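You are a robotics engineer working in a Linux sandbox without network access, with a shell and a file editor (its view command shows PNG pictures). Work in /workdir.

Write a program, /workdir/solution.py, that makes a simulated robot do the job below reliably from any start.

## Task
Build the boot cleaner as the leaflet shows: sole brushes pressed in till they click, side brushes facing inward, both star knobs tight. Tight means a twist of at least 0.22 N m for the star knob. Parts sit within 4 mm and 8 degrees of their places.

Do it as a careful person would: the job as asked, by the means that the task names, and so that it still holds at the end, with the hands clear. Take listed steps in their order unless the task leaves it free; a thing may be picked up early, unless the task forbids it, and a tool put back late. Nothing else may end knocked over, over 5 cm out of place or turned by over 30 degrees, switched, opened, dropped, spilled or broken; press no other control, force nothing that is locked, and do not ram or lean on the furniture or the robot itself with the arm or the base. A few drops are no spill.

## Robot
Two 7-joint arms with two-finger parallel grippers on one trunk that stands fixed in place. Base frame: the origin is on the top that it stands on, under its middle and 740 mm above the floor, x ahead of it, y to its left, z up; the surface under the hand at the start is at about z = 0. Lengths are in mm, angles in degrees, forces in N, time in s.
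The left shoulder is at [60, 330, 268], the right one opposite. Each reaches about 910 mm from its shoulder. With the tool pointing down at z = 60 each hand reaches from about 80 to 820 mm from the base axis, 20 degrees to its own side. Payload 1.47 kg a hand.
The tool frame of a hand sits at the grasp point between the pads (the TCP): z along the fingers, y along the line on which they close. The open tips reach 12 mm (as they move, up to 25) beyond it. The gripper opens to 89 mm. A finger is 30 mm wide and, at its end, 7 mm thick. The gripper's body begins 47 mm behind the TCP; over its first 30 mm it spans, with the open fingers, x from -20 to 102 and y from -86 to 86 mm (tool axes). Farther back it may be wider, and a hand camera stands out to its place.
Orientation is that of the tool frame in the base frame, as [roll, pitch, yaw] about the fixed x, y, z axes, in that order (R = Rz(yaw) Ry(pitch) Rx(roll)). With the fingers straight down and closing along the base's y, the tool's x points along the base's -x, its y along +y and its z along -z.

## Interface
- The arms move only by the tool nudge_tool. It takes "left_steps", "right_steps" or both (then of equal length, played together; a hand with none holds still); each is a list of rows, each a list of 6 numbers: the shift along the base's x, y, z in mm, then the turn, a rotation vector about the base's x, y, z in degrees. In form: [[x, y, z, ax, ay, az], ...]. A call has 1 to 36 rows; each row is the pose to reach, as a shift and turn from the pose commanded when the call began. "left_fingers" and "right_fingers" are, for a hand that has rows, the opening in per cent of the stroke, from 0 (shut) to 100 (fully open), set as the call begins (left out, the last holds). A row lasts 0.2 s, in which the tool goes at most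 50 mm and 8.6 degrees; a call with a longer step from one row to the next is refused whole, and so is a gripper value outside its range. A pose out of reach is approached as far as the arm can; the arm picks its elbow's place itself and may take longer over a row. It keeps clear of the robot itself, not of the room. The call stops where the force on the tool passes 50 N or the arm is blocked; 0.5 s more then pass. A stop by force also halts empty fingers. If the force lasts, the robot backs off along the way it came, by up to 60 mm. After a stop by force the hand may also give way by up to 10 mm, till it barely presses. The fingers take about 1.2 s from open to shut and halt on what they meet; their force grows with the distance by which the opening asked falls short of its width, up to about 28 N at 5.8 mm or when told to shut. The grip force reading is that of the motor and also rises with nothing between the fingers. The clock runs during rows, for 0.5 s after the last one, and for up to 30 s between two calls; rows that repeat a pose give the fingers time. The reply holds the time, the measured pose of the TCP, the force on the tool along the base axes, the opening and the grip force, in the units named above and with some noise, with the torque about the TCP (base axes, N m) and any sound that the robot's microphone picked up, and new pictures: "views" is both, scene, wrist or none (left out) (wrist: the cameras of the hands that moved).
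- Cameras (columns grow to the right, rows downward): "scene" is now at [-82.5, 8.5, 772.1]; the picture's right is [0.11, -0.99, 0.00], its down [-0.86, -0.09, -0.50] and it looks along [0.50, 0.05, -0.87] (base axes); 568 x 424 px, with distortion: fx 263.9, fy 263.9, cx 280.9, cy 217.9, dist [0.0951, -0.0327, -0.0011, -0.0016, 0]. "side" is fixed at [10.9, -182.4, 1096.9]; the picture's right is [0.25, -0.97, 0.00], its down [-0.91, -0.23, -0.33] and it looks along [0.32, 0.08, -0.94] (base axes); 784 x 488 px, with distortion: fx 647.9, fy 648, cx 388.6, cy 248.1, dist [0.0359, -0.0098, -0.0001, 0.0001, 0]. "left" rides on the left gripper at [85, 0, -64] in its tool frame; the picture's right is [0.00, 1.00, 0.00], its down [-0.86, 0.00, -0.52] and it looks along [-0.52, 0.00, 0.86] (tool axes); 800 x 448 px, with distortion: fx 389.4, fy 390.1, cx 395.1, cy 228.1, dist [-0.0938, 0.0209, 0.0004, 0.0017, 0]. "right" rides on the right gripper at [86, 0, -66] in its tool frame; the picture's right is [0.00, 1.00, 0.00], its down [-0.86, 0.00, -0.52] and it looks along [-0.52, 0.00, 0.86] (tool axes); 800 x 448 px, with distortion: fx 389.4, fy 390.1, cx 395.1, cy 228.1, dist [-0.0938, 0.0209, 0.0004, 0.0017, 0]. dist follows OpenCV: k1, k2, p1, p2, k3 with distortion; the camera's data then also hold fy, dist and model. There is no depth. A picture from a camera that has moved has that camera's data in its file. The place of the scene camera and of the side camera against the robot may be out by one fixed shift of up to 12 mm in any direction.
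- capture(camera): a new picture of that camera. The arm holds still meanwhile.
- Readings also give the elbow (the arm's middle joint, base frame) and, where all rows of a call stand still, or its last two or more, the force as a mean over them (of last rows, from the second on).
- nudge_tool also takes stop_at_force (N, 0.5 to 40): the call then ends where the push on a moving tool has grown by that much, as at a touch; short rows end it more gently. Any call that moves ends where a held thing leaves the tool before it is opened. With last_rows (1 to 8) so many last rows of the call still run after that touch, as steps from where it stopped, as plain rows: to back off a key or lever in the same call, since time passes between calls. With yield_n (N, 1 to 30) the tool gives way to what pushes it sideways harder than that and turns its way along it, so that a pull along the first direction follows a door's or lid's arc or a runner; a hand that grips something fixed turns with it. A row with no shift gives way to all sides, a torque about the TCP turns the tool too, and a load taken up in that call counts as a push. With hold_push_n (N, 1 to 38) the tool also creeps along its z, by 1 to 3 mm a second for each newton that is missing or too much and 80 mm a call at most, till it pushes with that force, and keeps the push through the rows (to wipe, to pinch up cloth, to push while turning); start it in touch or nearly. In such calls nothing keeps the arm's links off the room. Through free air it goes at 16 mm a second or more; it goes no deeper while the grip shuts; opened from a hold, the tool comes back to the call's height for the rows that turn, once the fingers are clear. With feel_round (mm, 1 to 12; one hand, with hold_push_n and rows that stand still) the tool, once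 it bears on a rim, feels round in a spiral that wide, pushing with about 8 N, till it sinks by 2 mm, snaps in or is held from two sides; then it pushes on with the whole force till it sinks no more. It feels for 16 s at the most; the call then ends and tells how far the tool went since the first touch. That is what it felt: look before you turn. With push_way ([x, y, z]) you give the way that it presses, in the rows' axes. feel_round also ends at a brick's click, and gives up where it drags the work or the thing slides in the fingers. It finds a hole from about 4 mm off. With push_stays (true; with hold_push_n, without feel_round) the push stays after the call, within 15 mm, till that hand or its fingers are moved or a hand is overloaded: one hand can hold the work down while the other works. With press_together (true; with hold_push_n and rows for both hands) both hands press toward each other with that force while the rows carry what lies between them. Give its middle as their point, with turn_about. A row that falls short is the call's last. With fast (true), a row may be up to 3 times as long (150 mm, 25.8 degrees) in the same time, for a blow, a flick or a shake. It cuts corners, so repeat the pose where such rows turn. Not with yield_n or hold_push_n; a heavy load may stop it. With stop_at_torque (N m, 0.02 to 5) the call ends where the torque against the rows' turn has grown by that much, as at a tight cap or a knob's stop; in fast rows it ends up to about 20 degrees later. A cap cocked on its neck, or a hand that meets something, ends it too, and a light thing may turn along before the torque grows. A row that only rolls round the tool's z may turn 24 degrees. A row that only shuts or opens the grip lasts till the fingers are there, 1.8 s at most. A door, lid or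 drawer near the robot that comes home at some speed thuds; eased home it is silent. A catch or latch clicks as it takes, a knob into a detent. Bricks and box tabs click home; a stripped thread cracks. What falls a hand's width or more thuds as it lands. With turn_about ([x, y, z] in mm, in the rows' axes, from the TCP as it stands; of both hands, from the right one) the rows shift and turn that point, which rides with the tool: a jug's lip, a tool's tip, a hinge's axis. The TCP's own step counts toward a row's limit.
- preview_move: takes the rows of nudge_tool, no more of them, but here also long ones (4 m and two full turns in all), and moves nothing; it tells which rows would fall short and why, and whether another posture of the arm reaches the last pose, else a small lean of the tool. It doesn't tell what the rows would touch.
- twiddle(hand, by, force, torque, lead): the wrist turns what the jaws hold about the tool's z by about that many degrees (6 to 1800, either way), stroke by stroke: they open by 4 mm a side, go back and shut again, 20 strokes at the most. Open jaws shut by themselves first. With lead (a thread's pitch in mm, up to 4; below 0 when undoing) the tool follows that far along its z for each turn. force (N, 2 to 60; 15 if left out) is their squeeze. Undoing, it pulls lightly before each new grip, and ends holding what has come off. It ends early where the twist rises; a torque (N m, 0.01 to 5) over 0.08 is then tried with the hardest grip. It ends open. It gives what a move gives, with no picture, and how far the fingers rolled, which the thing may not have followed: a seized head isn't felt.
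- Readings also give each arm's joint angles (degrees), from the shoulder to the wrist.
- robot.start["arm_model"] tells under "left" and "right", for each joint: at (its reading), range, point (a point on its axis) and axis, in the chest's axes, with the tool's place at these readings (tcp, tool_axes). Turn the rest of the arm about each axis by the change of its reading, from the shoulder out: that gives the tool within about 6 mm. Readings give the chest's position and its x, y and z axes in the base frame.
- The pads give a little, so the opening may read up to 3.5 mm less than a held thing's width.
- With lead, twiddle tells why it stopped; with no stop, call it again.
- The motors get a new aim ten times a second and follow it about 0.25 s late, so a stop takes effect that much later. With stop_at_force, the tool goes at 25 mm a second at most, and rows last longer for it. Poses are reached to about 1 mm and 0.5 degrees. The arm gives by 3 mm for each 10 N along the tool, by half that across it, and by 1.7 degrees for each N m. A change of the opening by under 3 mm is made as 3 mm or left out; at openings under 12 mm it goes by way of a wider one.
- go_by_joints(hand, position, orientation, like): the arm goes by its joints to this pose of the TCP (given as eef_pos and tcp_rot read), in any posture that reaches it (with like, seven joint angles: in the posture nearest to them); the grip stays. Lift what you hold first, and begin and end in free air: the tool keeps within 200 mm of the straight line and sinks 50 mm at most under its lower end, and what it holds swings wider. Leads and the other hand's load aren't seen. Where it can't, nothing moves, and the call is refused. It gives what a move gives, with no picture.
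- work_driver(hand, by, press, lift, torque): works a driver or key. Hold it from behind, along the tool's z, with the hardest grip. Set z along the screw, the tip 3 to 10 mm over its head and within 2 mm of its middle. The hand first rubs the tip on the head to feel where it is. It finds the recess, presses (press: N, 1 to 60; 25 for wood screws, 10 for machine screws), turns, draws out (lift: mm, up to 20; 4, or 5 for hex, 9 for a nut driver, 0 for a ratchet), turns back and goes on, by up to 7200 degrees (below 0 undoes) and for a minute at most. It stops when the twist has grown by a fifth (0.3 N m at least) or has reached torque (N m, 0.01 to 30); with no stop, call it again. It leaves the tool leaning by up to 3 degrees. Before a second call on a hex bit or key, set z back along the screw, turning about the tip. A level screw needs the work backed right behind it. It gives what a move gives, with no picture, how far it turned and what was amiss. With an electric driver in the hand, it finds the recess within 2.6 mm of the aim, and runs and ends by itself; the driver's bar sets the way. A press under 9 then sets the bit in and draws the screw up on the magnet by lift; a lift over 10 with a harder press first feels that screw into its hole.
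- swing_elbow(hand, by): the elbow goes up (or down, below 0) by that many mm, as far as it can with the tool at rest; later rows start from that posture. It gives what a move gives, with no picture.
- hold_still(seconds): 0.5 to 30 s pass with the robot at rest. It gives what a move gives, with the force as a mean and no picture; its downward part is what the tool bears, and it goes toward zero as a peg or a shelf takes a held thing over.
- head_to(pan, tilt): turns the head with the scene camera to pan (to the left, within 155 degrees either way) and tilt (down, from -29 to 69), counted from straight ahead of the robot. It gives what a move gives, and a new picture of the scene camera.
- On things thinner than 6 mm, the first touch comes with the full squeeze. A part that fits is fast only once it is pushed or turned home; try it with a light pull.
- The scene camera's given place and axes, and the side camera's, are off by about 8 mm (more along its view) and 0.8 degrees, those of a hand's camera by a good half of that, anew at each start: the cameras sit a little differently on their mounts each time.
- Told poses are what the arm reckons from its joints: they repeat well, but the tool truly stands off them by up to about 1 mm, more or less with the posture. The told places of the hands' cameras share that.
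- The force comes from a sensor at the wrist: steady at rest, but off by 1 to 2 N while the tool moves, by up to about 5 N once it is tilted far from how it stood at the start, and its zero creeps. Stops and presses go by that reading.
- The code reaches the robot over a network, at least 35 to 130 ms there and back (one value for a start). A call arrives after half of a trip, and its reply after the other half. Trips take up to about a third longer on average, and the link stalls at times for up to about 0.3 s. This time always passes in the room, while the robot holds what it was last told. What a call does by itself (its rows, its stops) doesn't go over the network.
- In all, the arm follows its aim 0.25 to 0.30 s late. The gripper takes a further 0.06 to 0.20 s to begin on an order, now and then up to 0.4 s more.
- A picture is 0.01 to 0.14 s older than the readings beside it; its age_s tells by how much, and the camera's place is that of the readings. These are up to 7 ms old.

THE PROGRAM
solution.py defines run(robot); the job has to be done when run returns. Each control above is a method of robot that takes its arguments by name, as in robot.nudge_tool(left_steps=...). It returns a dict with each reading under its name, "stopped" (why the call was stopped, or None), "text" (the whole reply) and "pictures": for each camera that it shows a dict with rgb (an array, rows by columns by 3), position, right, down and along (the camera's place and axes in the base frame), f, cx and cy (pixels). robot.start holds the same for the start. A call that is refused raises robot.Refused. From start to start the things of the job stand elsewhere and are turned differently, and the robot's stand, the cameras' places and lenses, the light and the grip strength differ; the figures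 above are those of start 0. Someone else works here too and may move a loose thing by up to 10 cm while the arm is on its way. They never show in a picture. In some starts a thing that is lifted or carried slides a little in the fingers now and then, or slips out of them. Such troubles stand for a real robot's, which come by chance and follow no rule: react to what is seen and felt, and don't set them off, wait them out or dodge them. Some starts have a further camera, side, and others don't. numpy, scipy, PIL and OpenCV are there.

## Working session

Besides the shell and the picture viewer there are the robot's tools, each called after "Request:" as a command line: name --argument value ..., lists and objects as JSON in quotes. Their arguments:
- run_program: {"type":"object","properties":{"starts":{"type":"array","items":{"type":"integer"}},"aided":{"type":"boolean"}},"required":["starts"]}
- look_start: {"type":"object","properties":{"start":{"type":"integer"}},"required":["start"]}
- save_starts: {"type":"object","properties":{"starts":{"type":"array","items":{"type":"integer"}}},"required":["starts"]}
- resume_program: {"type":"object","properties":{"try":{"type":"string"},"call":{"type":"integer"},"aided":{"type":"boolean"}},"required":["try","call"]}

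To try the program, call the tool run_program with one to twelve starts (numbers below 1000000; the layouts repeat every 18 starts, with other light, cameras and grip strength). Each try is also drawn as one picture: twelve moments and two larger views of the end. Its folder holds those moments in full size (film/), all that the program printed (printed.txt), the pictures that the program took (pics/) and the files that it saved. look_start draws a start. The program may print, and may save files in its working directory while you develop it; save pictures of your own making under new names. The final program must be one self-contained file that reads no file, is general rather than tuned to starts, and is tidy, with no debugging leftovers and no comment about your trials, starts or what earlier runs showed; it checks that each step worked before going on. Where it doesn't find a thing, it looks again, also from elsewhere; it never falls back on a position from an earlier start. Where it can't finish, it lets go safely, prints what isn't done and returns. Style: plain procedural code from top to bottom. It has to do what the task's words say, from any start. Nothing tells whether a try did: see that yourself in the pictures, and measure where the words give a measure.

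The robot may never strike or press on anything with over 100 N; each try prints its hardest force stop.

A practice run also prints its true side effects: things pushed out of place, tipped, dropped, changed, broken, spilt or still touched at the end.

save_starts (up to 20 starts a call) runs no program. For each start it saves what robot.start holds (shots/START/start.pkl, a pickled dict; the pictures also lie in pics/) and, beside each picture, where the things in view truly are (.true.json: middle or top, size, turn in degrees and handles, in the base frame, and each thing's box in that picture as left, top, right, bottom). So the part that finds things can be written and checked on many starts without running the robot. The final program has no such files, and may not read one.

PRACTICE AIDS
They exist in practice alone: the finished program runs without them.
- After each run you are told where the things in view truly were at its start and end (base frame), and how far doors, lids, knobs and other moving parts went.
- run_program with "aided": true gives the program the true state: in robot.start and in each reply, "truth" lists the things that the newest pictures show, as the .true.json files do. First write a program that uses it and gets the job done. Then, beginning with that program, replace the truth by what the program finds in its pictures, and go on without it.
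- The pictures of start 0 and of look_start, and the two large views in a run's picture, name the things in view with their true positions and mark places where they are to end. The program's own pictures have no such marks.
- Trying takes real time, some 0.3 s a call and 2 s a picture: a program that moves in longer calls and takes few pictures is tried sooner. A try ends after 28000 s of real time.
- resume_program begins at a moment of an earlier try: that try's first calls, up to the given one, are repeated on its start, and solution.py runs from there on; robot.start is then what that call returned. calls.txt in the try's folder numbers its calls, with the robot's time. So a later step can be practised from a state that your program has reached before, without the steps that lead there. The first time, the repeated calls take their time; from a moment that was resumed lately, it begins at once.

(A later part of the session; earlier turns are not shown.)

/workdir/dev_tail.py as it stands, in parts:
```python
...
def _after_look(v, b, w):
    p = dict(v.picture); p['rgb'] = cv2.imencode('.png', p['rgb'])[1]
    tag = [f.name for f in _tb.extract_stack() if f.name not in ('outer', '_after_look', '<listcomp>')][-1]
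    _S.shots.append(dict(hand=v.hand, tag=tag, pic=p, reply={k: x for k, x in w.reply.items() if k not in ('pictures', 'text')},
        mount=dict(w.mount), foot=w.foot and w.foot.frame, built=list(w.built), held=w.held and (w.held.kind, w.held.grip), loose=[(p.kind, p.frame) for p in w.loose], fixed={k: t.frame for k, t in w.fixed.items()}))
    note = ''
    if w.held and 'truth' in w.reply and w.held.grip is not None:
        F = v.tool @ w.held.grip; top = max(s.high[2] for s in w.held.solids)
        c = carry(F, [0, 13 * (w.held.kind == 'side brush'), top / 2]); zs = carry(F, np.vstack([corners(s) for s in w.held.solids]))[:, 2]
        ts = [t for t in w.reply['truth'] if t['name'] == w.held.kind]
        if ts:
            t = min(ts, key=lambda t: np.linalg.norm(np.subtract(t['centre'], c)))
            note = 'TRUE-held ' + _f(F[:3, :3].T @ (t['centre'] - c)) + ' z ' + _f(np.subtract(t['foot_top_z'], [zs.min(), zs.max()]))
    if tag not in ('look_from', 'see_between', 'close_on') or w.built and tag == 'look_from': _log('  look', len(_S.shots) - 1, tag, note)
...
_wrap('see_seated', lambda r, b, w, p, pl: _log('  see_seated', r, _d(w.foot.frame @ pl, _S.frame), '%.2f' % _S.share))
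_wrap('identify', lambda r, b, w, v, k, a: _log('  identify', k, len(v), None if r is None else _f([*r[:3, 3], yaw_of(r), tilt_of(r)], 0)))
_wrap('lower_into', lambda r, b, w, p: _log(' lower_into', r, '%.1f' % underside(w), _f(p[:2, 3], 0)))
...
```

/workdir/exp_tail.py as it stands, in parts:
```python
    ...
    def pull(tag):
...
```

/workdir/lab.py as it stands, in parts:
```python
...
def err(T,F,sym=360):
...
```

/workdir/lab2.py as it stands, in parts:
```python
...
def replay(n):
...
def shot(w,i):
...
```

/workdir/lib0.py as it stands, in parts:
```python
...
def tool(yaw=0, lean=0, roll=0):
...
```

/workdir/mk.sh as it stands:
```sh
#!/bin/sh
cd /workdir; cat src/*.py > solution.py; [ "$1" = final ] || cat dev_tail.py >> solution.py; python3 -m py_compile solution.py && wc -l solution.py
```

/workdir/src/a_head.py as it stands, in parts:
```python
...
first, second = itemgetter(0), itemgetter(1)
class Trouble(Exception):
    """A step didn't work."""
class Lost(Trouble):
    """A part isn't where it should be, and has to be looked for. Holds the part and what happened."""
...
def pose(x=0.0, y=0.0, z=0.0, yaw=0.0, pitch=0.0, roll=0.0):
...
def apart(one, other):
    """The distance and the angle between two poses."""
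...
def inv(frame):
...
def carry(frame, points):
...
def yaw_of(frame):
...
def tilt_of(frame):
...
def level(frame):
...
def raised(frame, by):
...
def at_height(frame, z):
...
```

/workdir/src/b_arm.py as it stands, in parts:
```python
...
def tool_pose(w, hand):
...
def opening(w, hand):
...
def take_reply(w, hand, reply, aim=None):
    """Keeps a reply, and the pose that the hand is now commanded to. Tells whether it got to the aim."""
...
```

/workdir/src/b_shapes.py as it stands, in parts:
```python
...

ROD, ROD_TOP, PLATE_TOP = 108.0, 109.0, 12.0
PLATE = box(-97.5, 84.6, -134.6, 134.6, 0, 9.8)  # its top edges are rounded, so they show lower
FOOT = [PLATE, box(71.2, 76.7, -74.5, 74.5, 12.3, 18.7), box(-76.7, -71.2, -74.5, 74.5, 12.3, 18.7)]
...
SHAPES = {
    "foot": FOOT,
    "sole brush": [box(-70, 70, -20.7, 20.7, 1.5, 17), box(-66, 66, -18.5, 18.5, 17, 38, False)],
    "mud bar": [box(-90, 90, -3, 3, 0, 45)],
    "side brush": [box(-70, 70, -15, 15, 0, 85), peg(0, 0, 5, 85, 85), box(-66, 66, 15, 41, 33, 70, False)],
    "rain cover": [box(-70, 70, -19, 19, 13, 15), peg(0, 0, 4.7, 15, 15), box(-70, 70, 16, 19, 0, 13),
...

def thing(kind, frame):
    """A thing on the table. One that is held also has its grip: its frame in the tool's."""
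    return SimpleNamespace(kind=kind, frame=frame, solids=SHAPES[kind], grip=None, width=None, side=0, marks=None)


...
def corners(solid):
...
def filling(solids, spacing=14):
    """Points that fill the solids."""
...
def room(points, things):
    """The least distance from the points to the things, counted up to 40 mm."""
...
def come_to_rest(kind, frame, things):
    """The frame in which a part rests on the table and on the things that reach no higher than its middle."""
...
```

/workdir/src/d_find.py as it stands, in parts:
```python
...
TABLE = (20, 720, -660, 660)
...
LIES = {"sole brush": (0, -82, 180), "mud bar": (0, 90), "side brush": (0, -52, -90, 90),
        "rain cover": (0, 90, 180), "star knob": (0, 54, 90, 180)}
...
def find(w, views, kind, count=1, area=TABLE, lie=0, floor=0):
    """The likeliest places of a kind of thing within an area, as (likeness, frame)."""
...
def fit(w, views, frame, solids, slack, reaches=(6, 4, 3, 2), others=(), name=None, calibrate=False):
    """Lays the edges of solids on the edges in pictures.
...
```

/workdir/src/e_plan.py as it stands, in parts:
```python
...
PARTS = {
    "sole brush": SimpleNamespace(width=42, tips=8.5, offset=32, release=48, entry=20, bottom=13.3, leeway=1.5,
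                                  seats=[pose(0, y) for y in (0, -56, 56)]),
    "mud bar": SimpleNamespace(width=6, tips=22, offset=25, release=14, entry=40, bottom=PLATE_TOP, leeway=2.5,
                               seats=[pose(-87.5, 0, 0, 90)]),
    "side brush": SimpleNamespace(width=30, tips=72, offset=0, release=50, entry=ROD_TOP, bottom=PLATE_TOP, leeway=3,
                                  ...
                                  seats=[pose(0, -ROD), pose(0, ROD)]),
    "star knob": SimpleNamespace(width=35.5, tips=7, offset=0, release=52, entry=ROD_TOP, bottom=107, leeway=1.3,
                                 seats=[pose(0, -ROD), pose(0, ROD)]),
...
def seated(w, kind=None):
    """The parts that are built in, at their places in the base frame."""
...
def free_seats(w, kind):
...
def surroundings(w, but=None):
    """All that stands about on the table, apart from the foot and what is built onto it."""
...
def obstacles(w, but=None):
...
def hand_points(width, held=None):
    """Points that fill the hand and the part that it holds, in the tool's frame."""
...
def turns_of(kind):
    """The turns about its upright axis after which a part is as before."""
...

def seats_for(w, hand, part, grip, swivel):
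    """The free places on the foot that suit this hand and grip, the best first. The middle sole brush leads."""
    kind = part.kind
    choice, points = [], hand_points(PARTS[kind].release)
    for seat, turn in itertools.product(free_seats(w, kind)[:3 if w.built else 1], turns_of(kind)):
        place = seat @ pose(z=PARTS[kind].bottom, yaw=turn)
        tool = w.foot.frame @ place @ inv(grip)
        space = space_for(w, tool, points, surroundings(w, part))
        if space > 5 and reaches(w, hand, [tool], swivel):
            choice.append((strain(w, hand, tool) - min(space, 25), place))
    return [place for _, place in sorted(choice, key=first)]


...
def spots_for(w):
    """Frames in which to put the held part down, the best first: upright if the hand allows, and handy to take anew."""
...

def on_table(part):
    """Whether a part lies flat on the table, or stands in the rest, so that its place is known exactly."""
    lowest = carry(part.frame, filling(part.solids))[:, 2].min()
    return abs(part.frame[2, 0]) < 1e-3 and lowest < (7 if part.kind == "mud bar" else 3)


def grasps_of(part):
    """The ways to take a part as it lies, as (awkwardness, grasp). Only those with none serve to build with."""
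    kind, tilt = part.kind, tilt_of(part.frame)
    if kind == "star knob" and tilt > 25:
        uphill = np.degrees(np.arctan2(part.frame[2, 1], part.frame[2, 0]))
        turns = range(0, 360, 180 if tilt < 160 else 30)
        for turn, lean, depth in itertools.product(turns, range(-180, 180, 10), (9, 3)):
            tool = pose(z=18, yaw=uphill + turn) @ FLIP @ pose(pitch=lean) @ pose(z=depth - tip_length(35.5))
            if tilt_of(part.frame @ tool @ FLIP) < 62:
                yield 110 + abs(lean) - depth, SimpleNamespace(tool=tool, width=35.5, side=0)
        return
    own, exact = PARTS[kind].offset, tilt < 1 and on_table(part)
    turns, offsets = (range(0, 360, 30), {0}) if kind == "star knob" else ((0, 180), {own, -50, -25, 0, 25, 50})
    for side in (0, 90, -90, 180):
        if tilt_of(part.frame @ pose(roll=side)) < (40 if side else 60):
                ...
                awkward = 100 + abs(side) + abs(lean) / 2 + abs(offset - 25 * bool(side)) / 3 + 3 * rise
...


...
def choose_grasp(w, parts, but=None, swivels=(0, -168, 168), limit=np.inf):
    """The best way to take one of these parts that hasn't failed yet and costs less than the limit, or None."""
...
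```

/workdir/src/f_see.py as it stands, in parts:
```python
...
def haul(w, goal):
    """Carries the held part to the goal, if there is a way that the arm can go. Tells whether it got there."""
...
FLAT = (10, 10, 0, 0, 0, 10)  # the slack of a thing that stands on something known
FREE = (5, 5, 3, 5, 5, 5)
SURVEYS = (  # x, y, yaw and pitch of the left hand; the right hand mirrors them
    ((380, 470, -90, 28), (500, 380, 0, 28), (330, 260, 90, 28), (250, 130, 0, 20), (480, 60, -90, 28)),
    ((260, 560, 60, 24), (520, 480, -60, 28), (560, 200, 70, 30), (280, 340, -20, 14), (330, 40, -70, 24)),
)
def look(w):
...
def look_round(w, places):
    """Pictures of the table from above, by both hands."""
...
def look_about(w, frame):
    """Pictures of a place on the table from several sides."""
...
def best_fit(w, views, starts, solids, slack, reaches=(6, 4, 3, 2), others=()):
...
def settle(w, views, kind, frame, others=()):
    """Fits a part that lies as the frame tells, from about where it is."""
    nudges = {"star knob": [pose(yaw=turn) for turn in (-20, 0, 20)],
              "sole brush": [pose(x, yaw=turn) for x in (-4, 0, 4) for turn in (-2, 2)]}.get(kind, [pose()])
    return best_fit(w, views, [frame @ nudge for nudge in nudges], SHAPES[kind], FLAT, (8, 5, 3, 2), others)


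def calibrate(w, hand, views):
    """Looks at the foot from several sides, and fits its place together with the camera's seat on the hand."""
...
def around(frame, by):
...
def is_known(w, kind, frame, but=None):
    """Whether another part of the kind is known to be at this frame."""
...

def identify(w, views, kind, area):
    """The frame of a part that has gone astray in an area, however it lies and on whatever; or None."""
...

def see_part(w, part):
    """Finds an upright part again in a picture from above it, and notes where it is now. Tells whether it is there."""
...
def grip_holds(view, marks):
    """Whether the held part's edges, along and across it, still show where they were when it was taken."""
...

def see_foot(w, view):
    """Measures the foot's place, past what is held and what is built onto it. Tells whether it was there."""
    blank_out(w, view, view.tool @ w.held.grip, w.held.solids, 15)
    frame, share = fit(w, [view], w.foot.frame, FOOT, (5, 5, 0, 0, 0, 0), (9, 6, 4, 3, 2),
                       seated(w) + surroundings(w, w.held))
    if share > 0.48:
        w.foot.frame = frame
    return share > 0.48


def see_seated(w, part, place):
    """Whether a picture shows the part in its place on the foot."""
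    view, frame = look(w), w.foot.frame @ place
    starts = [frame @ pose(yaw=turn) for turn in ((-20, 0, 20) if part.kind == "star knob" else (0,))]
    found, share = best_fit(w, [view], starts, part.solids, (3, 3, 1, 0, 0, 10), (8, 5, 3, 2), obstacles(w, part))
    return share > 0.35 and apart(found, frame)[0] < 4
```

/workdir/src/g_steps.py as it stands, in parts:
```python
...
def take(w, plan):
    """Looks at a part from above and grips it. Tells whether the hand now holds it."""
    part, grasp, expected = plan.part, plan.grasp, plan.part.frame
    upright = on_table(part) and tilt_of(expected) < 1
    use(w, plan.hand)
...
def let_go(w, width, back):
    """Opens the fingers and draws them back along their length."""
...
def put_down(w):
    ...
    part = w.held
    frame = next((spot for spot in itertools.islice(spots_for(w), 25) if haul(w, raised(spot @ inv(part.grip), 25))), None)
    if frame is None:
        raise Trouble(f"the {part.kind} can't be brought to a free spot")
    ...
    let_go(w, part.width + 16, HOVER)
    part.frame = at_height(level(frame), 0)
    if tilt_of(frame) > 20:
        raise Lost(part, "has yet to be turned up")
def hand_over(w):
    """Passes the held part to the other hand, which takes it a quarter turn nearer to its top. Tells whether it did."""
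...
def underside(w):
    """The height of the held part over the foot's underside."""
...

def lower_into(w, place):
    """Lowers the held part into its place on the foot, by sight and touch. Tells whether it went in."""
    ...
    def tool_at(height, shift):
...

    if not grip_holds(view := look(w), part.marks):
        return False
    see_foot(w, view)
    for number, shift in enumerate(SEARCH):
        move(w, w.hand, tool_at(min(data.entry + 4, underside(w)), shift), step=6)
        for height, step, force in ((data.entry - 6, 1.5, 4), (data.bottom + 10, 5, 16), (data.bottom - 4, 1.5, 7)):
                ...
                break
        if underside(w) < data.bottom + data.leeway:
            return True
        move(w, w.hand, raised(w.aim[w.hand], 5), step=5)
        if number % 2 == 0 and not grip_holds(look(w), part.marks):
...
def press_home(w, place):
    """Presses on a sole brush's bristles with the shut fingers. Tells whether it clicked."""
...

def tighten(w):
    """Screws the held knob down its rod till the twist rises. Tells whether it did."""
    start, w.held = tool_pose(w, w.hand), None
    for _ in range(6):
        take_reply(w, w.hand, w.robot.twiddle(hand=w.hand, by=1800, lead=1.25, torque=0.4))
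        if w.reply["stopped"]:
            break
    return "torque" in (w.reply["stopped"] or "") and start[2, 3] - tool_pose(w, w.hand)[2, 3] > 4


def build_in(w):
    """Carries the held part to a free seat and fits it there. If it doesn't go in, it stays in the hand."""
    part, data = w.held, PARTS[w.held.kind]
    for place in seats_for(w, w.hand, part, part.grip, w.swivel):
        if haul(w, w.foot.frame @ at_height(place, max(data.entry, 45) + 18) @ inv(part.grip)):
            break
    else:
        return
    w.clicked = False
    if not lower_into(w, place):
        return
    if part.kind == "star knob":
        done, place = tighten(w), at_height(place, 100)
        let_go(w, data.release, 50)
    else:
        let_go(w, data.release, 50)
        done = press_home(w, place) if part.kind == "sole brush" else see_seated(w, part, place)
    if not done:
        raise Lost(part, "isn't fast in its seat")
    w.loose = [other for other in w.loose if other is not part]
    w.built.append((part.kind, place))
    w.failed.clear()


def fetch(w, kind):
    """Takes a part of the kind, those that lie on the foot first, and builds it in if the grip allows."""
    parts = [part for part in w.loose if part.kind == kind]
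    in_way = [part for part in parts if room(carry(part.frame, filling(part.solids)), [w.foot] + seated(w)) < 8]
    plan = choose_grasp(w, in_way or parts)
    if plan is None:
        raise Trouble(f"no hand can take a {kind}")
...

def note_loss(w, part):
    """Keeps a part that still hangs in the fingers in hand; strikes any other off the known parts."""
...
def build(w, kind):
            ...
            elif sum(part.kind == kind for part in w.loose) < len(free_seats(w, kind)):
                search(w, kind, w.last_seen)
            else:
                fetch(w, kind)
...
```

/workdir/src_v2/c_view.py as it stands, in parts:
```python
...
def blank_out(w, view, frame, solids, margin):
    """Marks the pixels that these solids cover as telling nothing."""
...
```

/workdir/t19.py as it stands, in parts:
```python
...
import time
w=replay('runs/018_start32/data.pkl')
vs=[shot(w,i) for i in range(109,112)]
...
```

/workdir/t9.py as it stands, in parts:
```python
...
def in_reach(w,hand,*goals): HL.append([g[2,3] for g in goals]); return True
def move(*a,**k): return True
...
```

Request:
resume_program --try "018_start34" --call 368 --aided true

```text
start 34: the program ran to its end; ended at 651 s after 30 calls; force stops 0; side effects: none; picture: runs/021_start34/film.png
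truly, at the start (base frame, mm): boot cleaner foot middle [364.0, 31.0, 55.0], turned -91.0 degrees; side brush middle [247.0, 305.0, 43.0], turned 81.0 degrees; rain cover middle [208.0, -311.0, 8.0], turned 66.0 degrees; side brush middle [456.0, -213.0, 43.0], turned -173.0 degrees; rain cover middle [128.0, 82.0, 8.0], turned -139.0 degrees; mud bar middle [495.0, 18.0, 29.0], turned -90.0 degrees; sole brush middle [447.0, 270.0, 19.0], turned -145.0 degrees; sole brush middle [462.0, 446.0, 19.0], turned -128.0 degrees; sole brush middle [298.0, -180.0, 19.0], turned 104.0 degrees; star knob middle [146.0, -77.0, 12.0], turned -27.0 degrees; star knob middle [164.0, -190.0, 12.0], turned -88.0 degrees; slotted rest middle [495.0, 18.0, 9.0], turned -90.0 degrees; boot cleaner leaflet middle [651.0, -265.0, 133.0], turned -89.0 degrees
truly, at the end (base frame, mm): boot cleaner foot middle [364.0, 31.0, 55.0], turned -91.0 degrees; side brush middle [373.0, 125.0, 55.0], turned -91.0 degrees; rain cover middle [371.0, -78.0, 92.0], turned 90.0 degrees; side brush middle [370.0, -65.0, 55.0], turned 89.0 degrees; rain cover middle [372.0, 138.0, 93.0], turned -90.0 degrees; mud bar middle [283.0, 31.0, 35.0], turned -90.0 degrees; sole brush middle [371.0, 31.0, 31.0], turned -91.0 degrees; sole brush middle [371.0, 87.0, 31.0], turned -90.0 degrees; sole brush middle [370.0, -25.0, 31.0], turned -91.0 degrees; star knob middle [370.0, -77.0, 112.0], turned -78.0 degrees; star knob middle [164.0, -190.0, 12.0], turned -88.0 degrees; slotted rest middle [496.0, 18.0, 9.0], turned -90.0 degrees; boot cleaner leaflet middle [651.0, -265.0, 133.0], turned -89.0 degrees
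3 0 u 109.4 ([373.0, -76.0, 121.0], 1, -60.0) 470.3
turn 0 None u 109.4 [-1.5, -0.9, 4.4] [-0.07, 0.03, 0.0] 471.6
   a pull free u 111.1 [-0.2, -0.1, -0.4] t 472.9 
([373.0, -76.0, 121.0], 1, -105.0)
0 0 u 107.4 ([370.0, -77.0, 119.0], 0, -60.0) 478.7
turn 0 None u 107.2 [-2.9, 0.5, 4.5] [-0.04, -0.03, 0.03] 480.0
   a pull held u 107.3 [-0.5, 0.8, 0.4] t 481.3 
([370.0, -77.0, 119.0], 0, -105.0)
turn 1 None u 107.1 [-0.1, 1.7, 5.3] [-0.08, 0.07, 0.04] 482.6
   a pull held u 107.1 [0.0, 0.7, 0.6] t 483.8 
([370.0, -77.0, 119.0], 0, -150.0)
turn 2 None u 106.7 [0.2, 1.2, 4.8] [-0.07, 0.01, 0.03] 485.1
   a pull held u 106.8 [2.8, 3.8, -1.6] t 486.4 
([370.0, -77.0, 119.0], 0, 165.0)
turn 3 None u 106.6 [-1.4, 1.0, 6.9] [-0.11, -0.13, 0.03] 487.6
   a pull held u 106.6 [2.6, 2.3, -0.9] t 488.7 
([370.0, -77.0, 119.0], 0, 134.0)
clock: 551.1 left_eef_pos: [260.6, 700.1, 379.9] left_tcp_rot: [179.9, -0.2, 59.9] left_wrist_force: [-0.7, -0.1, 0.1] left_mean force: [-0.63, -0.07, 0.08] left_ft_torque: [0.02, -0.1, 0.0] left_opening: 56.3 left_finger_force: 0.0 left_joint angles: [-60.4, -10.5, -1.1, 103.3, -0.1, 87.0, -1.5] left_elbow: [58.1, 329.1, 566.0] u 105.1 ([370.0, -77.0, 116.0], 0, -26.0)
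clock: 614.5 left_eef_pos: [260.6, 700.1, 379.9] left_tcp_rot: [179.9, -0.2, 59.9] left_wrist_force: [-0.6, -0.1, 0.0] left_mean force: [-0.58, -0.18, 0.01] left_ft_torque: [0.02, -0.09, 0.01] left_opening: 56.3 left_finger_force: 0.1 left_joint angles: [-60.4, -10.5, -1.1, 103.3, -0.1, 87.0, -1.5] left_elbow: [58.1, 329.1, 566. u 102.2 ([370.0, -77.0, 113.0], 0, 154.0)
clock: 650.6 left_eef_pos: [260.6, 700.1, 379.9] left_tcp_rot: [179.9, -0.2, 59.9] left_wrist_force: [-0.6, -0.1, 0.0] left_mean force: [-0.63, -0.18, -0.03] left_ft_torque: [0.02, -0.1, 0.01] left_opening: 56.3 left_finger_force: 0.1 left_joint angles: [-60.3, -10.5, -1.1, 103.3, -0.1, 87.0, -1.5] left_elbow: [58.1, 329.1, 566. u 101.6 ([370.0, -77.0, 112.0], 0, -78.0)
```

```bash
cd /workdir; cp -r src src_v3a; python3 - <<'EOF'
import re
def sub(path, old, new, count=1):
    s=open(path).read(); assert old in s,(path,old); open(path,'w').write(s.replace(old,new,count))
sub('src/b_shapes.py','''def thing(kind, frame):
    """A thing on the table. One that is held also has its grip: its frame in the tool's."""
    return SimpleNamespace(kind=kind, frame=frame, solids=SHAPES[kind], grip=None, width=None, side=0, marks=None)
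''','''def thing(kind, frame, exact=True, place=None):
    """A thing on the table. Its frame is exact where it lies flat on the table or has a place on the foot.

    One that is held also has its grip, which is its frame in the tool's.
    """
    return SimpleNamespace(kind=kind, frame=frame, solids=SHAPES[kind], exact=exact, place=place,
                           grip=None, width=None, side=0, marks=None)
''')
s=open('src/e_plan.py').read()
a=s.index('def on_table'); b=s.index('def grasps_of')
open('src/e_plan.py','w').write(s[:a]+s[b:])
sub('src/e_plan.py','tilt < 1 and on_table(part)','part.exact and tilt < 1')
sub('src/e_plan.py','bottom=107, leeway=1.3','bottom=107, leeway=3')
sub('src/e_plan.py','''def seats_for(w, hand''','''def free_places(w, kind):
    """The frames, in the foot's, that a part of the kind can still take. The middle sole brush leads."""
    seats = free_seats(w, kind)[:None if w.built else 1]
    return [seat @ pose(z=PARTS[kind].bottom, yaw=turn) for seat in seats for turn in turns_of(kind)]


def seats_for(w, hand''')
sub('src/e_plan.py','''the best first. The middle sole brush leads."""
    kind = part.kind
    choice, points = [], hand_points(PARTS[kind].release)
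    for seat, turn in itertools.product(free_seats(w, kind)[:3 if w.built else 1], turns_of(kind)):
        place = seat @ pose(z=PARTS[kind].bottom, yaw=turn)
''','''the best first."""
    choice, points = [], hand_points(PARTS[part.kind].release)
    for place in free_places(w, part.kind):
''')
sub('src/f_see.py','''    """Fits a part that lies as the frame tells, from about where it is."""
''','''    """Fits a part that lies as the frame tells, from about where it is."""
    if kind == "star knob" and 20 < tilt_of(frame) < 160:
        middle = pose(*carry(frame, [0, 0, 15]))
        starts = [middle @ pose(yaw=turn) @ inv(middle) @ frame @ pose(yaw=spin)
                  for turn in range(0, 360, 30) for spin in (0, 30)]
        return best_fit(w, views, starts, SHAPES[kind], FREE, (8, 5, 3, 2), others)
''')
s=open('src/f_see.py').read()
a=s.index('def identify'); b=s.index('def see_part')
s=s[:a]+'''def guesses(w, views, kind, area):
    """Ways in which a stray part may lie in an area, as (score, part): in a seat, on the table or on other things."""
    others, solids, points = obstacles(w), SHAPES[kind], filling(SHAPES[kind], 6)
    for place in free_places(w, kind):
        seat = w.foot.frame @ place
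        likeness = find(w, views, kind, 1, around(seat, 4), 0, seat[2, 3])[0][0]
        if likeness > 0.25:
            slack = (1, 1, 4, 0, 0, 15) if kind == "star knob" else (1, 1, 0, 0, 0, 1)
            frame, share = fit(w, views, seat, solids, slack, (5, 3, 2), others)
            if share > 0.5 and apart(frame, at_height(seat, frame[2, 3]))[0] < 3:
                yield share + likeness / 2 + 0.03, thing(kind, frame, place=place)
    for lie, floor in itertools.product(LIES[kind], (0, 18, 45, 97)):
        for likeness, frame in find(w, views, kind, 3, area, lie, floor):
            if likeness < 0.25 or is_known(w, kind, frame) or floor and room(carry(frame, points), others) > 20:
                continue
            frame, share = settle(w, views, kind, frame, others)
            if not floor and room(carry(frame, points), others) > -2:
                yield share + likeness / 2, thing(kind, frame)
                continue
            frame, share = fit(w, views, come_to_rest(kind, frame, others), solids, FREE, (8, 5, 3, 2), others)
            sunk = max(-room(carry(frame, points), others), -carry(frame, points)[:, 2].min(), 0)
            afloat = np.mean(carry(frame, points) - carry(come_to_rest(kind, frame, others), points), axis=0)[2]
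            yield share + likeness / 2 - 0.05 - 0.02 * max(sunk, abs(afloat) - 2), thing(kind, frame, exact=False)


def identify(w, views, kind, area):
    """A part of the kind that the pictures show in an area and that isn't known yet, or None."""
    score, part = max(guesses(w, views, kind, area) if views else (), key=first, default=(0, None))
    return part if score > 0.6 else None


def search(w, kind, last):
    """Finds a missing part: looks first where it last was, and then all over the table."""
    part = None if last is None else identify(w, look_about(w, last), kind, around(last, 170))
    for places in SURVEYS:
        rough = None if part else identify(w, look_round(w, places), kind, TABLE)
        if rough:
            part = identify(w, look_about(w, rough.frame), kind, around(rough.frame, 60))
    if part is None:
        raise Trouble(f"a {kind} isn't to be found")
    return part


'''+s[b:]
a=s.index('def see_foot'); b=s.index('def see_seated')
s=s[:a]+'''def see_foot(w, view):
    """Measures the foot's place, past what is held and what is built onto it. Tells whether it was there."""
    blank_out(w, view, view.tool @ w.held.grip, w.held.solids, 15)
    frame, share = fit(w, [view], w.foot.frame, FOOT, (5, 5, 0, 0, 0, 0), (9, 6, 4, 3, 2),
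                       seated(w) + surroundings(w, w.held))
    if share > 0.48:
        w.foot.frame = frame
    return share > 0.48


def find_foot_again(w):
    """Looks for the foot from higher up, with the part in hand. Tells whether it has been moved."""
    views, old, above = [], w.foot.frame, raised(w.aim[w.hand], 140)
    for goal in (above, above @ pose(yaw=40), above @ pose(yaw=-40)):
        if in_reach(w, w.hand, goal) and move(w, w.hand, goal, step=30):
            views.append(look(w))
            blank_out(w, views[-1], views[-1].tool @ w.held.grip, w.held.solids, 15)
    if not views:
        return False
    found = find(w, views, "foot", area=around(old, 150))[0][1]
    found = min((found, found @ pose(-13, yaw=180)), key=lambda frame: apart(frame, old)[1])
    fits = []
    for start in (old, fit(w, views, found, [PLATE], FLAT, (20, 10, 5), name="green")[0]):
        others = [thing(kind, start @ place) for kind, place in w.built]
        fits.append(fit(w, views, start, FOOT, FLAT, (6, 4, 3, 2), others))
    frame, share = max(fits, key=second)
    if share > 0.48:
        w.foot.frame = frame
    return apart(old, w.foot.frame)[0] > 4


'''+s[b:]
open('src/f_see.py','w').write(s)

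sub('src/g_steps.py','upright = on_table(part) and tilt_of(expected) < 1','upright = part.exact and tilt_of(expected) < 1')
sub('src/g_steps.py','''    frame = next((spot for spot in itertools.islice(spots_for(w), 25) if haul(w, raised(spot @ inv(part.grip), 25))), None)
''','''    spots = itertools.islice(spots_for(w), 25)
    frame = next((spot for spot in spots if haul(w, raised(spot @ inv(part.grip), 25))), None)
''')
sub('src/g_steps.py','''    part.frame = at_height(level(frame), 0)
''','''    part.frame, part.exact, part.place = at_height(level(frame), 0), True, None
''')
sub('src/g_steps.py','''def lower_into(w, place):''','''def takes_thread(w):
    """Turns the held knob a little under a light push. Tells whether it then holds against a light pull."""
    grip = w.held.grip
    move(w, w.hand, w.aim[w.hand] @ grip @ pose(yaw=-45) @ inv(grip), hold_push_n=4)
    return not move(w, w.hand, raised(tool_pose(w, w.hand), 4), step=1, stop_at_force=3.5)


def lower_into(w, place):''')
sub('src/g_steps.py','''    if not grip_holds(view := look(w), part.marks):
        return False
    see_foot(w, view)
    for number''','''    for number''')
sub('src/g_steps.py','''        if underside(w) < data.bottom + data.leeway:
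            return True
''','''        if underside(w) < data.bottom + data.leeway and (part.kind != "star knob" or takes_thread(w)):
            return True
''')
s=open('src/g_steps.py').read()
a=s.index('def tighten'); b=s.index('def note_loss')
s=s[:a]+'''def tighten(w):
    """Screws the held knob down its rod till the twist rises. Tells whether it is tight and down on the cover."""
    grip, w.held = w.held.grip, None
    for _ in range(7):
        take_reply(w, w.hand, w.robot.twiddle(hand=w.hand, by=1800, lead=1.25, torque=0.4))
        tight = "torque" in (w.reply["stopped"] or "") and (tool_pose(w, w.hand) @ grip)[2, 3] < KNOB_DOWN + 4
        if tight or opening(w, w.hand) < 20:
            break
    return tight


def make_fast(w, place):
    """Lets go of the part in its seat, presses or screws it home, and checks it."""
    part, release = w.held, PARTS[w.held.kind].release
    if part.kind == "star knob":
        done, place = tighten(w), at_height(place, KNOB_DOWN)
        let_go(w, release, 50)
    else:
        let_go(w, release, 50)
        done = press_home(w, place) if part.kind == "sole brush" else see_seated(w, part, place)
    if not done:
        raise Lost(part, "isn't fast in its seat")
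    w.loose = [other for other in w.loose if other is not part]
    w.built.append((part.kind, place))
    w.failed.clear()


def build_in(w):
    """Carries the held part to a free seat and fits it there. If it doesn't go in, it stays in the hand."""
    part, above = w.held, max(PARTS[w.held.kind].entry, 45) + 18
    for _ in range(3):
        places = seats_for(w, w.hand, part, part.grip, w.swivel)
        place = next((at for at in places if haul(w, w.foot.frame @ at_height(at, above) @ inv(part.grip))), None)
        if place is None or not grip_holds(view := look(w), part.marks):
            return
        if see_foot(w, view) or not find_foot_again(w):
            w.clicked = False
            if lower_into(w, place):
                make_fast(w, place)
            return


def fetch(w, kind):
    """Takes a part of the kind, those that lie on the foot first, and builds it in if the grip allows."""
    parts = [part for part in w.loose if part.kind == kind]
    in_way = [part for part in parts if room(carry(part.frame, filling(part.solids)), [w.foot] + seated(w)) < 8]
    plan = choose_grasp(w, in_way or parts)
    if plan is None:
        raise Trouble(f"no hand can take a {kind}")
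    if not take(w, plan):
        return
    if kind == "star knob" and plan.part.place is not None:
        return make_fast(w, plan.part.place)
    while plan.part.exact and plan.part.side and not plan.swivel and hand_over(w):
        plan.direct = kind == "mud bar" and not plan.part.side
    if plan.direct:
        build_in(w)


def recover(w, kind):
    """Finds a missing part. One that needs no fastening and has slid into its seat counts as built in."""
    part = search(w, kind, w.last_seen)
    if part.place is not None and kind not in ("sole brush", "star knob"):
        w.built.append((kind, part.place))
    else:
        w.loose.append(part)


'''+s[b:]
s=s.replace("search(w, kind, w.last_seen)\n            else","recover(w, kind)\n            else")
open('src/g_steps.py','w').write(s)
sub('src/b_shapes.py','ROD, ROD_TOP, PLATE_TOP = 108.0, 109.0, 12.0','ROD, ROD_TOP, PLATE_TOP, KNOB_DOWN = 108.0, 109.0, 12.0, 100.0')
sub('src/g_steps.py','move(w, w.hand, tool_at(min(data.entry + 4, underside(w)), shift), step=6)','move(w, w.hand, tool_at(min(data.entry + 4, underside(w)), shift), step=6, stop_at_force=None if number else 8)' if 0 else 'move(w, w.hand, tool_at(min(data.entry + 4, underside(w)), shift), step=6)')
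EOF
cat > t18.py <<'EOF'
from lab2 import *
import time,sys
cases=[(31,23,26,'sole brush'),(31,34,37,'sole brush'),(31,52,55,'mud bar'),(32,81,84,'rain cover'),(32,89,92,'rain cover'),(32,108,111,'star knob'),(35,25,28,'sole brush'),(35,39,42,'sole brush'),(35,89,92,'sole brush'),(37,49,52,'side brush'),(37,71,73,'rain cover'),(37,80,83,'rain cover'),(37,99,99,'rain cover')]
if len(sys.argv)>1: cases=[cases[int(a)] for a in sys.argv[1:]]
for n,a,b,kind in cases:
    w=replay('runs/018_start%d/data.pkl'%n)
    vs=[shot(w,i) for i in range(a,b+1)]
    c=np.mean([v.tool[:2,3] for v in vs],axis=0)
    t=time.time(); found=list(guesses(w,vs,kind,around(pose(*c),170))); t=time.time()-t
    tr=[x for i in range(a,b+1) for x in w.shots[i]['reply']['truth'] if x['name']==kind]
    print(n,a,kind,'%.1fs'%t)
    for s,p in sorted(found,key=first)[::-1][:3]:
        f=p.frame;P=carry(f,np.vstack([corners(q) for q in SHAPES[kind]])); m=(P.min(0)+P.max(0))/2
        T=min(tr,key=lambda x:np.linalg.norm(x['centre'][:2]-m[:2]),default=None)
        print('   %.2f'%s,'seat' if p.place is not None else p.exact,m.round(0),'z',P[:,2].min().round(),P[:,2].max().round(),'yaw %.0f tilt %.0f'%(yaw_of(f),tilt_of(f)),'| true',T and (T['centre'],T['foot_top_z'],T['yaw'],T['tilt']))
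EOF
python3 t18.py
```

```text
31 23 sole brush 10.8s
   1.36 True [431. 495.  20.] z 2.0 38.0 yaw 65 tilt 0 | true ([432.0, 494.0, 19.0], [0.0, 38.0], -25.0, 0)
   0.61 True [441. 488.  22.] z -2.0 46.0 yaw 64 tilt 82 | true ([432.0, 494.0, 19.0], [0.0, 38.0], -25.0, 0)
   0.61 False [395. 385.  58.] z 32.0 83.0 yaw 140 tilt 29 | true ([384.0, 365.0, 19.0], [0.0, 38.0], -114.0, 0)
31 34 sole brush 15.3s
   1.35 True [431. 495.  20.] z 2.0 38.0 yaw 65 tilt 0 | true ([432.0, 494.0, 19.0], [0.0, 38.0], -25.0, 0)
   0.44 False [262. 486. 101.] z 74.0 127.0 yaw 135 tilt 149 | true ([432.0, 494.0, 19.0], [0.0, 38.0], -25.0, 0)
   0.43 False [260. 499.  87.] z 64.0 109.0 yaw 137 tilt 86 | true ([432.0, 494.0, 19.0], [0.0, 38.0], -25.0, 0)
31 52 mud bar 10.3s
   1.10 False [494. 193.  12.] z -2.0 26.0 yaw -112 tilt 82 | true ([495.0, 192.0, 13.0], [0.0, 27.0], -112.0, 82)
   1.08 False [494. 193.  12.] z -2.0 25.0 yaw 68 tilt 97 | true ([495.0, 192.0, 13.0], [0.0, 27.0], -112.0, 82)
   1.08 False [494. 193.  12.] z -2.0 26.0 yaw 69 tilt 97 | true ([495.0, 192.0, 13.0], [0.0, 27.0], -112.0, 82)
32 81 rain cover 9.7s
   1.42 True [ 345. -206.    8.] z 0.0 15.0 yaw 23 tilt 0 | true ([345.0, -206.0, 8.0], [0.0, 15.0], -67.0, 0)
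   1.01 True [ 345. -206.    8.] z 0.0 15.0 yaw 23 tilt 180 | true ([345.0, -206.0, 8.0], [0.0, 15.0], -67.0, 0)
   0.47 False [ 549. -158.   43.] z 22.0 65.0 yaw 90 tilt 69 | true ([345.0, -206.0, 8.0], [0.0, 15.0], -67.0, 0)
32 89 rain cover 6.1s
   1.44 True [ 338. -189.    8.] z 0.0 15.0 yaw 23 tilt 0 | true ([338.0, -189.0, 8.0], [0.0, 15.0], -67.0, 0)
   0.89 True [ 335. -190.    8.] z 0.0 15.0 yaw 23 tilt 180 | true ([338.0, -189.0, 8.0], [0.0, 15.0], -67.0, 0)
   0.36 True [ 342. -198.   19.] z 0.0 38.0 yaw -155 tilt 90 | true ([338.0, -189.0, 8.0], [0.0, 15.0], -67.0, 0)
32 108 star knob 28.9s
   1.09 True [391. 225.  12.] z 0.0 24.0 yaw -11 tilt 0 | true ([389.0, 230.0, 14.0], [-12.0, 40.0], 38.0, 53)
   0.97 True [390. 227.  13.] z -4.0 30.0 yaw 43 tilt 34 | true ([389.0, 230.0, 14.0], [-12.0, 40.0], 38.0, 53)
   0.96 True [391. 225.  18.] z 0.0 35.0 yaw -95 tilt 45 | true ([389.0, 230.0, 14.0], [-12.0, 40.0], 38.0, 53)
35 25 sole brush 11.8s
   1.09 seat [364.  34.  33.] z 15.0 51.0 yaw 180 tilt 0 | true ([369.0, 34.0, 35.0], [12.0, 57.0], -90.0, 3)
   1.08 seat [364.  34.  33.] z 15.0 51.0 yaw -0 tilt 0 | true ([369.0, 34.0, 35.0], [12.0, 57.0], -90.0, 3)
   1.03 False [371.  35.  31.] z 6.0 57.0 yaw -1 tilt 6 | true ([369.0, 34.0, 35.0], [12.0, 57.0], -90.0, 3)
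35 39 sole brush 11.2s
   1.29 seat [364.  34.  33.] z 15.0 51.0 yaw 1 tilt 0 | true ([364.0, 35.0, 32.0], [13.0, 51.0], -89.0, 0)
   1.28 seat [364.  34.  33.] z 15.0 51.0 yaw -179 tilt 0 | true ([364.0, 35.0, 32.0], [13.0, 51.0], -89.0, 0)
   1.01 False [363.  35.  33.] z 11.0 55.0 yaw 1 tilt 7 | true ([364.0, 35.0, 32.0], [13.0, 51.0], -89.0, 0)
35 89 sole brush 6.7s
   1.42 True [ 225. -150.   18.] z -0.0 36.0 yaw 167 tilt 180 | true None
   0.65 False [ 227. -150.    9.] z -14.0 31.0 yaw 168 tilt 173 | true None
   0.56 False [ 236. -106.   34.] z 4.0 64.0 yaw -12 tilt 40 | true None
37 49 side brush 12.0s
   1.44 True [266. 215.  42.] z 0.0 85.0 yaw -161 tilt 0 | true ([267.0, 215.0, 43.0], [0.0, 85.0], -71.0, 0)
   0.65 True [277. 191.  28.] z 0.0 56.0 yaw -160 tilt 90 | true ([267.0, 215.0, 43.0], [0.0, 85.0], -71.0, 0)
   0.63 True [264. 227.  28.] z 0.0 56.0 yaw 14 tilt 90 | true ([267.0, 215.0, 43.0], [0.0, 85.0], -71.0, 0)
37 71 rain cover 5.2s
   1.42 True [ 80. 137.   8.] z 0.0 15.0 yaw 116 tilt 0 | true ([79.0, 137.0, 8.0], [0.0, 15.0], 26.0, 0)
   0.96 True [ 80. 137.   8.] z 0.0 15.0 yaw 116 tilt 180 | true ([79.0, 137.0, 8.0], [0.0, 15.0], 26.0, 0)
   0.74 False [231.  -1.  17.] z 2.0 32.0 yaw 101 tilt 161 | true ([79.0, 137.0, 8.0], [0.0, 15.0], 26.0, 0)
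37 80 rain cover 7.8s
   1.40 True [ 332. -293.    8.] z 0.0 15.0 yaw 157 tilt 0 | true ([332.0, -293.0, 8.0], [0.0, 15.0], 67.0, 0)
   1.01 True [ 331. -293.    8.] z 0.0 15.0 yaw 157 tilt 180 | true ([332.0, -293.0, 8.0], [0.0, 15.0], 67.0, 0)
   0.58 False [ 524. -148.   32.] z 14.0 49.0 yaw 85 tilt 148 | true ([332.0, -293.0, 8.0], [0.0, 15.0], 67.0, 0)
37 99 rain cover 3.9s
   1.46 True [ 80. 137.   8.] z 0.0 15.0 yaw 118 tilt 0 | true ([80.0, 137.0, 8.0], [0.0, 15.0], 28.0, 0)
   1.03 True [ 77. 134.   8.] z 0.0 15.0 yaw 118 tilt 180 | true ([80.0, 137.0, 8.0], [0.0, 15.0], 28.0, 0)
   0.93 False [224.   1.  45.] z 25.0 65.0 yaw -79 tilt 90 | true ([332.0, -100.0, 104.0], [85.0, 122.0], 102.0, 19)
```

```bash
cd /workdir; cat > t20.py <<'EOF'
from lab2 import *
import time
w=replay('runs/018_start32/data.pkl')
vs=[shot(w,i) for i in range(108,112)]
others=obstacles(w); kind='star knob'
for lie in (54,90):
  (lk,F),=find(w,vs,kind,1,around(pose(390,228),40),lie,0)
  print(lie,lk,carry(F,[0,0,15]).round(1))
  for name,c in (('find',carry(F,[0,0,15])),('true',[389.7,226.8,16]),('upright',[391,225,16])):
   for reaches in ((8,5,3,2),(10,8,6,4,3,2),(5,5,3,2)):
    res=[]
    for yaw in range(0,360,30):
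      for spin in (0,30):
        G=pose(*c[:2],carry(F,[0,0,15])[2],yaw)@pose(roll=lie)@pose(z=-15,yaw=spin)
        res.append((*fit(w,vs,G,SHAPES[kind],FREE,reaches,others),yaw,spin))
    res.sort(key=second,reverse=True)
    print('  ',name,reaches,[('%.2f'%s,y,sp,round(tilt_of(f))) for f,s,y,sp in res[:4]])
EOF
python3 t20.py
```

```text
54 0.8613937497138977 [391.8 221.4  16.1]
   find (8, 5, 3, 2) [('0.83', 30, 30, 55), ('0.81', 30, 0, 55), ('0.52', 240, 30, 46), ('0.51', 90, 30, 50)]
   find (10, 8, 6, 4, 3, 2) [('0.88', 0, 0, 56), ('0.86', 0, 30, 56), ('0.85', 30, 30, 56), ('0.85', 30, 0, 56)]
   find (5, 5, 3, 2) [('0.52', 240, 30, 46), ('0.48', 180, 0, 50), ('0.47', 60, 30, 49), ('0.47', 90, 30, 51)]
   true (8, 5, 3, 2) [('0.86', 0, 30, 56), ('0.86', 30, 30, 56), ('0.85', 0, 0, 56), ('0.85', 30, 0, 56)]
   true (10, 8, 6, 4, 3, 2) [('0.89', 0, 0, 56), ('0.86', 30, 30, 56), ('0.86', 0, 30, 56), ('0.85', 30, 0, 56)]
   true (5, 5, 3, 2) [('0.86', 0, 30, 56), ('0.85', 30, 30, 56), ('0.85', 30, 0, 56), ('0.82', 0, 0, 56)]
   upright (8, 5, 3, 2) [('0.87', 0, 0, 56), ('0.86', 30, 30, 56), ('0.85', 0, 30, 56), ('0.84', 30, 0, 56)]
   upright (10, 8, 6, 4, 3, 2) [('0.89', 0, 0, 56), ('0.86', 30, 30, 56), ('0.86', 0, 30, 56), ('0.85', 30, 0, 56)]
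   upright (5, 5, 3, 2) [('0.85', 30, 30, 56), ('0.84', 0, 30, 56), ('0.84', 30, 0, 56), ('0.84', 0, 0, 56)]
90 0.7083063721656799 [391.9 222.4  16.2]
   find (8, 5, 3, 2) [('0.47', 240, 30, 85), ('0.46', 30, 30, 85), ('0.45', 210, 30, 88), ('0.44', 30, 0, 86)]
   find (10, 8, 6, 4, 3, 2) [('0.50', 240, 30, 86), ('0.50', 210, 30, 86), ('0.47', 30, 30, 82), ('0.46', 0, 30, 81)]
   find (5, 5, 3, 2) [('0.46', 210, 30, 88), ('0.46', 30, 0, 87), ('0.46', 210, 0, 86), ('0.46', 30, 30, 88)]
   true (8, 5, 3, 2) [('0.47', 0, 30, 87), ('0.44', 0, 0, 82), ('0.43', 60, 0, 82), ('0.42', 30, 30, 88)]
   true (10, 8, 6, 4, 3, 2) [('0.49', 0, 30, 85), ('0.48', 30, 30, 78), ('0.46', 30, 0, 77), ('0.43', 0, 0, 74)]
   true (5, 5, 3, 2) [('0.49', 0, 30, 89), ('0.44', 210, 30, 100), ('0.44', 0, 0, 84), ('0.43', 30, 30, 88)]
   upright (8, 5, 3, 2) [('0.48', 30, 30, 79), ('0.47', 0, 0, 86), ('0.45', 0, 30, 88), ('0.43', 60, 0, 81)]
   upright (10, 8, 6, 4, 3, 2) [('0.52', 180, 30, 114), ('0.48', 30, 30, 79), ('0.45', 180, 0, 111), ('0.44', 30, 0, 83)]
   upright (5, 5, 3, 2) [('0.43', 30, 30, 84), ('0.43', 210, 30, 93), ('0.43', 60, 0, 82), ('0.41', 180, 0, 94)]
```

```bash
cd /workdir; sed -i 's/return best_fit(w, views, starts, SHAPES\[kind\], FREE, (8, 5, 3, 2), others)/return best_fit(w, views, starts, SHAPES[kind], FREE, (12, 9, 6, 4, 3, 2), others)/' src/f_see.py
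python3 - <<'EOF'
def sub(path, old, new, count=1):
    s=open(path).read(); assert old in s,(path,old); open(path,'w').write(s.replace(old,new,count))
sub('/workdir/src/f_see.py','def identify(w, views, kind, area):','def identify(w, views, kind, area, least=0.82):')
sub('/workdir/src/f_see.py','score > 0.6 else None','score > least else None')
sub('/workdir/src/f_see.py','kind, TABLE)\n        if rough','kind, TABLE, 0.55)\n        if rough')
EOF
python3 t18.py 5
cat > t21.py <<'EOF'
from lab2 import *
import sys
# refit a moved foot from views taken over the seats
for n,idx in ((32,(108,109,110,111)),(35,(39,40,41,42)),(32,(81,82,83,84)),(31,(52,53,54,55))):
    for shift in ((60,-50,12),(-80,20,-10),(0,90,0)):
        w=replay('runs/018_start%d/data.pkl'%n)
        views=[shot(w,i) for i in idx[:3]]; true=w.foot.frame; old=w.foot.frame=pose(*shift[:2])@true@pose(yaw=shift[2])
        lk,found=find(w, views, "foot", area=around(old, 150))[0]
        found = min((found, found @ pose(-13, yaw=180)), key=lambda frame: apart(frame, old)[1])
        out=[]
        for start in (old, fit(w, views, found, [PLATE], FLAT, (20, 10, 5), name="green")[0]):
            others = [thing(kind, start @ place) for kind, place in w.built]
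            f,s=fit(w, views, start, FOOT, FLAT, (6, 4, 3, 2), others); out.append('%.2f %s'%(s,err(true,f).round(1)))
        print(n,len(w.built),'%.2f'%lk,err(true,found).round(),out)
EOF
python3 t21.py
```

```text
32 108 star knob 49.3s
   1.31 True [391. 227.  17.] z 0.0 34.0 yaw 1 tilt 56 | true ([389.0, 230.0, 14.0], [-12.0, 40.0], 38.0, 53)
   1.21 True [391. 227.  17.] z 1.0 34.0 yaw 37 tilt 56 | true ([389.0, 230.0, 14.0], [-12.0, 40.0], 38.0, 53)
   1.09 True [391. 225.  12.] z 0.0 24.0 yaw -11 tilt 0 | true ([389.0, 230.0, 14.0], [-12.0, 40.0], 38.0, 53)
32 8 0.13 [  97. -204.   -9.  -30.] ['0.34 [ 61.2 -48.8   0.   11.6]', '0.29 [  56.9 -213.8   -9.5  -47.5]']
32 8 0.11 [-42.  36.  -9. -90.] ['0.39 [-81.1  17.4   0.  -10.3]', '0.33 [-48.3  47.3  -9.5 -89.9]']
32 8 0.11 [-41.  49.  -9.  90.] ['0.36 [-2.8 91.   0.  -0.1]', '0.35 [-48.5  58.4  -9.5  90.3]']
35 0 0.78 [ 0. -0. -0. -0.] ['0.27 [ 59.6 -49.9   0.   11.4]', '0.78 [-1.   0.5 -0.1  0. ]']
35 0 0.78 [ 0. -0. -0. -0.] ['0.19 [-79.6  20.4   0.   -9.6]', '0.78 [-1.   0.5 -0.1  0. ]']
35 0 0.78 [ 0. -0. -0. -0.] ['0.36 [ 0.6 91.4  0.  -0.2]', '0.78 [-1.   0.5 -0.1  0. ]']
32 7 0.12 [  3. -31.  -1.  -3.] ['0.18 [ 61.1 -48.1   0.   12.3]', '0.37 [ -0.2 -28.8  -0.8  -0.8]']
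32 7 0.12 [  3. -31.  -1.  -3.] ['0.33 [-80.   19.    0.  -10.1]', '0.37 [ -0.2 -28.8  -0.8  -0.8]']
32 7 0.12 [-123.  196.   -1.  -67.] ['0.41 [ 0.1 90.4  0.  -0.1]', '0.69 [-93.6 199.5  -0.8 -86. ]']
31 3 0.39 [-5. -5. -9. -0.] ['0.21 [ 59.8 -50.2   0.   12.1]', '0.73 [-3.9 -5.5 -9.  -0.3]']
31 3 0.39 [-5. -5. -9. -0.] ['0.27 [-79.7  20.3   0.  -10. ]', '0.73 [-3.9 -5.5 -9.  -0.3]']
31 3 0.39 [-5. -5. -9. -0.] ['0.37 [ 2.1 89.4  0.  -0.6]', '0.73 [-3.9 -5.5 -9.  -0.3]']
```

```bash
cd /workdir; python3 - <<'EOF'
s=open('src/f_see.py').read()
a=s.index('def find_foot_again'); b=s.index('def see_seated')
s=s[:a]+'''def locate_foot(w, views):
    """The foot's frame near its old one, going by its plate and by the last long part built on; and the fit's share."""
    old, fits = w.foot.frame, []
    marks = [("foot", pose())] + [(kind, place) for kind, place in w.built if kind != "star knob"][-1:]
    for kind, place in marks:
        for _, found in find(w, views, kind, 2, around(old @ place, 150), 0, place[2, 3]):
            starts = [found @ turn @ inv(place) for turn in (pose(), pose(-13 * (kind == "foot"), yaw=180))]
            start = min(starts, key=lambda frame: apart(frame, old)[1])
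            others = [thing(its_kind, start @ its_place) for its_kind, its_place in w.built]
            fits.append(fit(w, views, start, FOOT, FLAT, (14, 9, 6, 4, 3, 2), others))
    return max(fits, key=second)


def find_foot_again(w):
    """Looks for the foot from higher up, with the part in hand. Tells whether it has been moved."""
    views, old, above = [], w.foot.frame, raised(w.aim[w.hand], 140)
    for goal in (above, above @ pose(yaw=40), above @ pose(yaw=-40)):
        if in_reach(w, w.hand, goal) and move(w, w.hand, goal, step=30):
            views.append(look(w))
            blank_out(w, views[-1], views[-1].tool @ w.held.grip, w.held.solids, 15)
    frame, share = locate_foot(w, views) if views else (old, 0)
    if share > 0.55:
        w.foot.frame = frame
    return apart(old, w.foot.frame)[0] > 4


'''+s[b:]
open('src/f_see.py','w').write(s)
EOF
cat > t21.py <<'EOF'
from lab2 import *
import sys
for n,idx in ((32,(108,109,110,111)),(35,(39,40,41,42)),(32,(81,82,83,84)),(31,(52,53,54,55)),(37,(49,50,51))):
    for shift in ((60,-50,12),(-80,20,-10),(0,90,0)):
        w=replay('runs/018_start%d/data.pkl'%n)
        views=[shot(w,i) for i in idx[:3]]; true=at_height(w.foot.frame,0); old=w.foot.frame=pose(*shift[:2])@true@pose(yaw=shift[2])
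        f,s=locate_foot(w,views)
        print(n,len(w.built),'%.2f %s'%(s,err(true,f).round(1)))
EOF
python3 t21.py
```

```text
32 8 0.74 [-0.4 -0.8  0.   0. ]
32 8 0.52 [ 2.6 -0.6  0.   0.4]
32 8 0.73 [-0.4 -0.8  0.   0. ]
35 0 0.79 [-1.   0.5  0.   0. ]
35 0 0.79 [-1.   0.5  0.   0. ]
35 0 0.79 [-1.   0.5  0.   0. ]
32 7 0.67 [ 0.1  0.5  0.  -0.6]
32 7 0.68 [ 0.1  0.5  0.  -0.6]
32 7 0.65 [ 0.1  0.6  0.  -0.6]
31 3 0.74 [-3.8 -5.5  0.  -0.3]
31 3 0.74 [-3.8 -5.5  0.  -0.3]
31 3 0.73 [-3.8 -5.5  0.  -0.3]
37 5 0.81 [1.3 0.2 0.  0.1]
37 5 0.77 [1.2 0.2 0.  0.1]
37 5 0.82 [1.3 0.2 0.  0.1]
```

```bash
cd /workdir; sed -i "s/_wrap('identify', lambda r, b, w, v, k, a: _log('  identify', k, len(v), None if r is None else _f(\[\*r\[:3, 3\], yaw_of(r), tilt_of(r)\], 0)))/_wrap('identify', lambda r, b, w, v, k, *a: _log('  identify', k, len(v), r and (_f([*r.frame[:3, 3], yaw_of(r.frame), tilt_of(r.frame)], 0), r.exact, r.place is not None)))\n_wrap('takes_thread', lambda r, b, w: _log('  takes_thread', r))\n_wrap('find_foot_again', lambda r, b, w: _log('  FOOT AGAIN', r, '%.2f' % _S.share))/" dev_tail.py; grep -n "identify\|takes_thread" dev_tail.py; ./mk.sh; python3 -m pyflakes solution.py 2>/dev/null | head; grep -n on_table solution.py; timeout 500 python3 t9.py 2>&1 | tail -5
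```

```text
64:_wrap('identify', lambda r, b, w, v, k, *a: _log('  identify', k, len(v), r and (_f([*r.frame[:3, 3], yaw_of(r.frame), tilt_of(r.frame)], 0), r.exact, r.place is not None)))
65:_wrap('takes_thread', lambda r, b, w: _log('  takes_thread', r))
1560 solution.py
```

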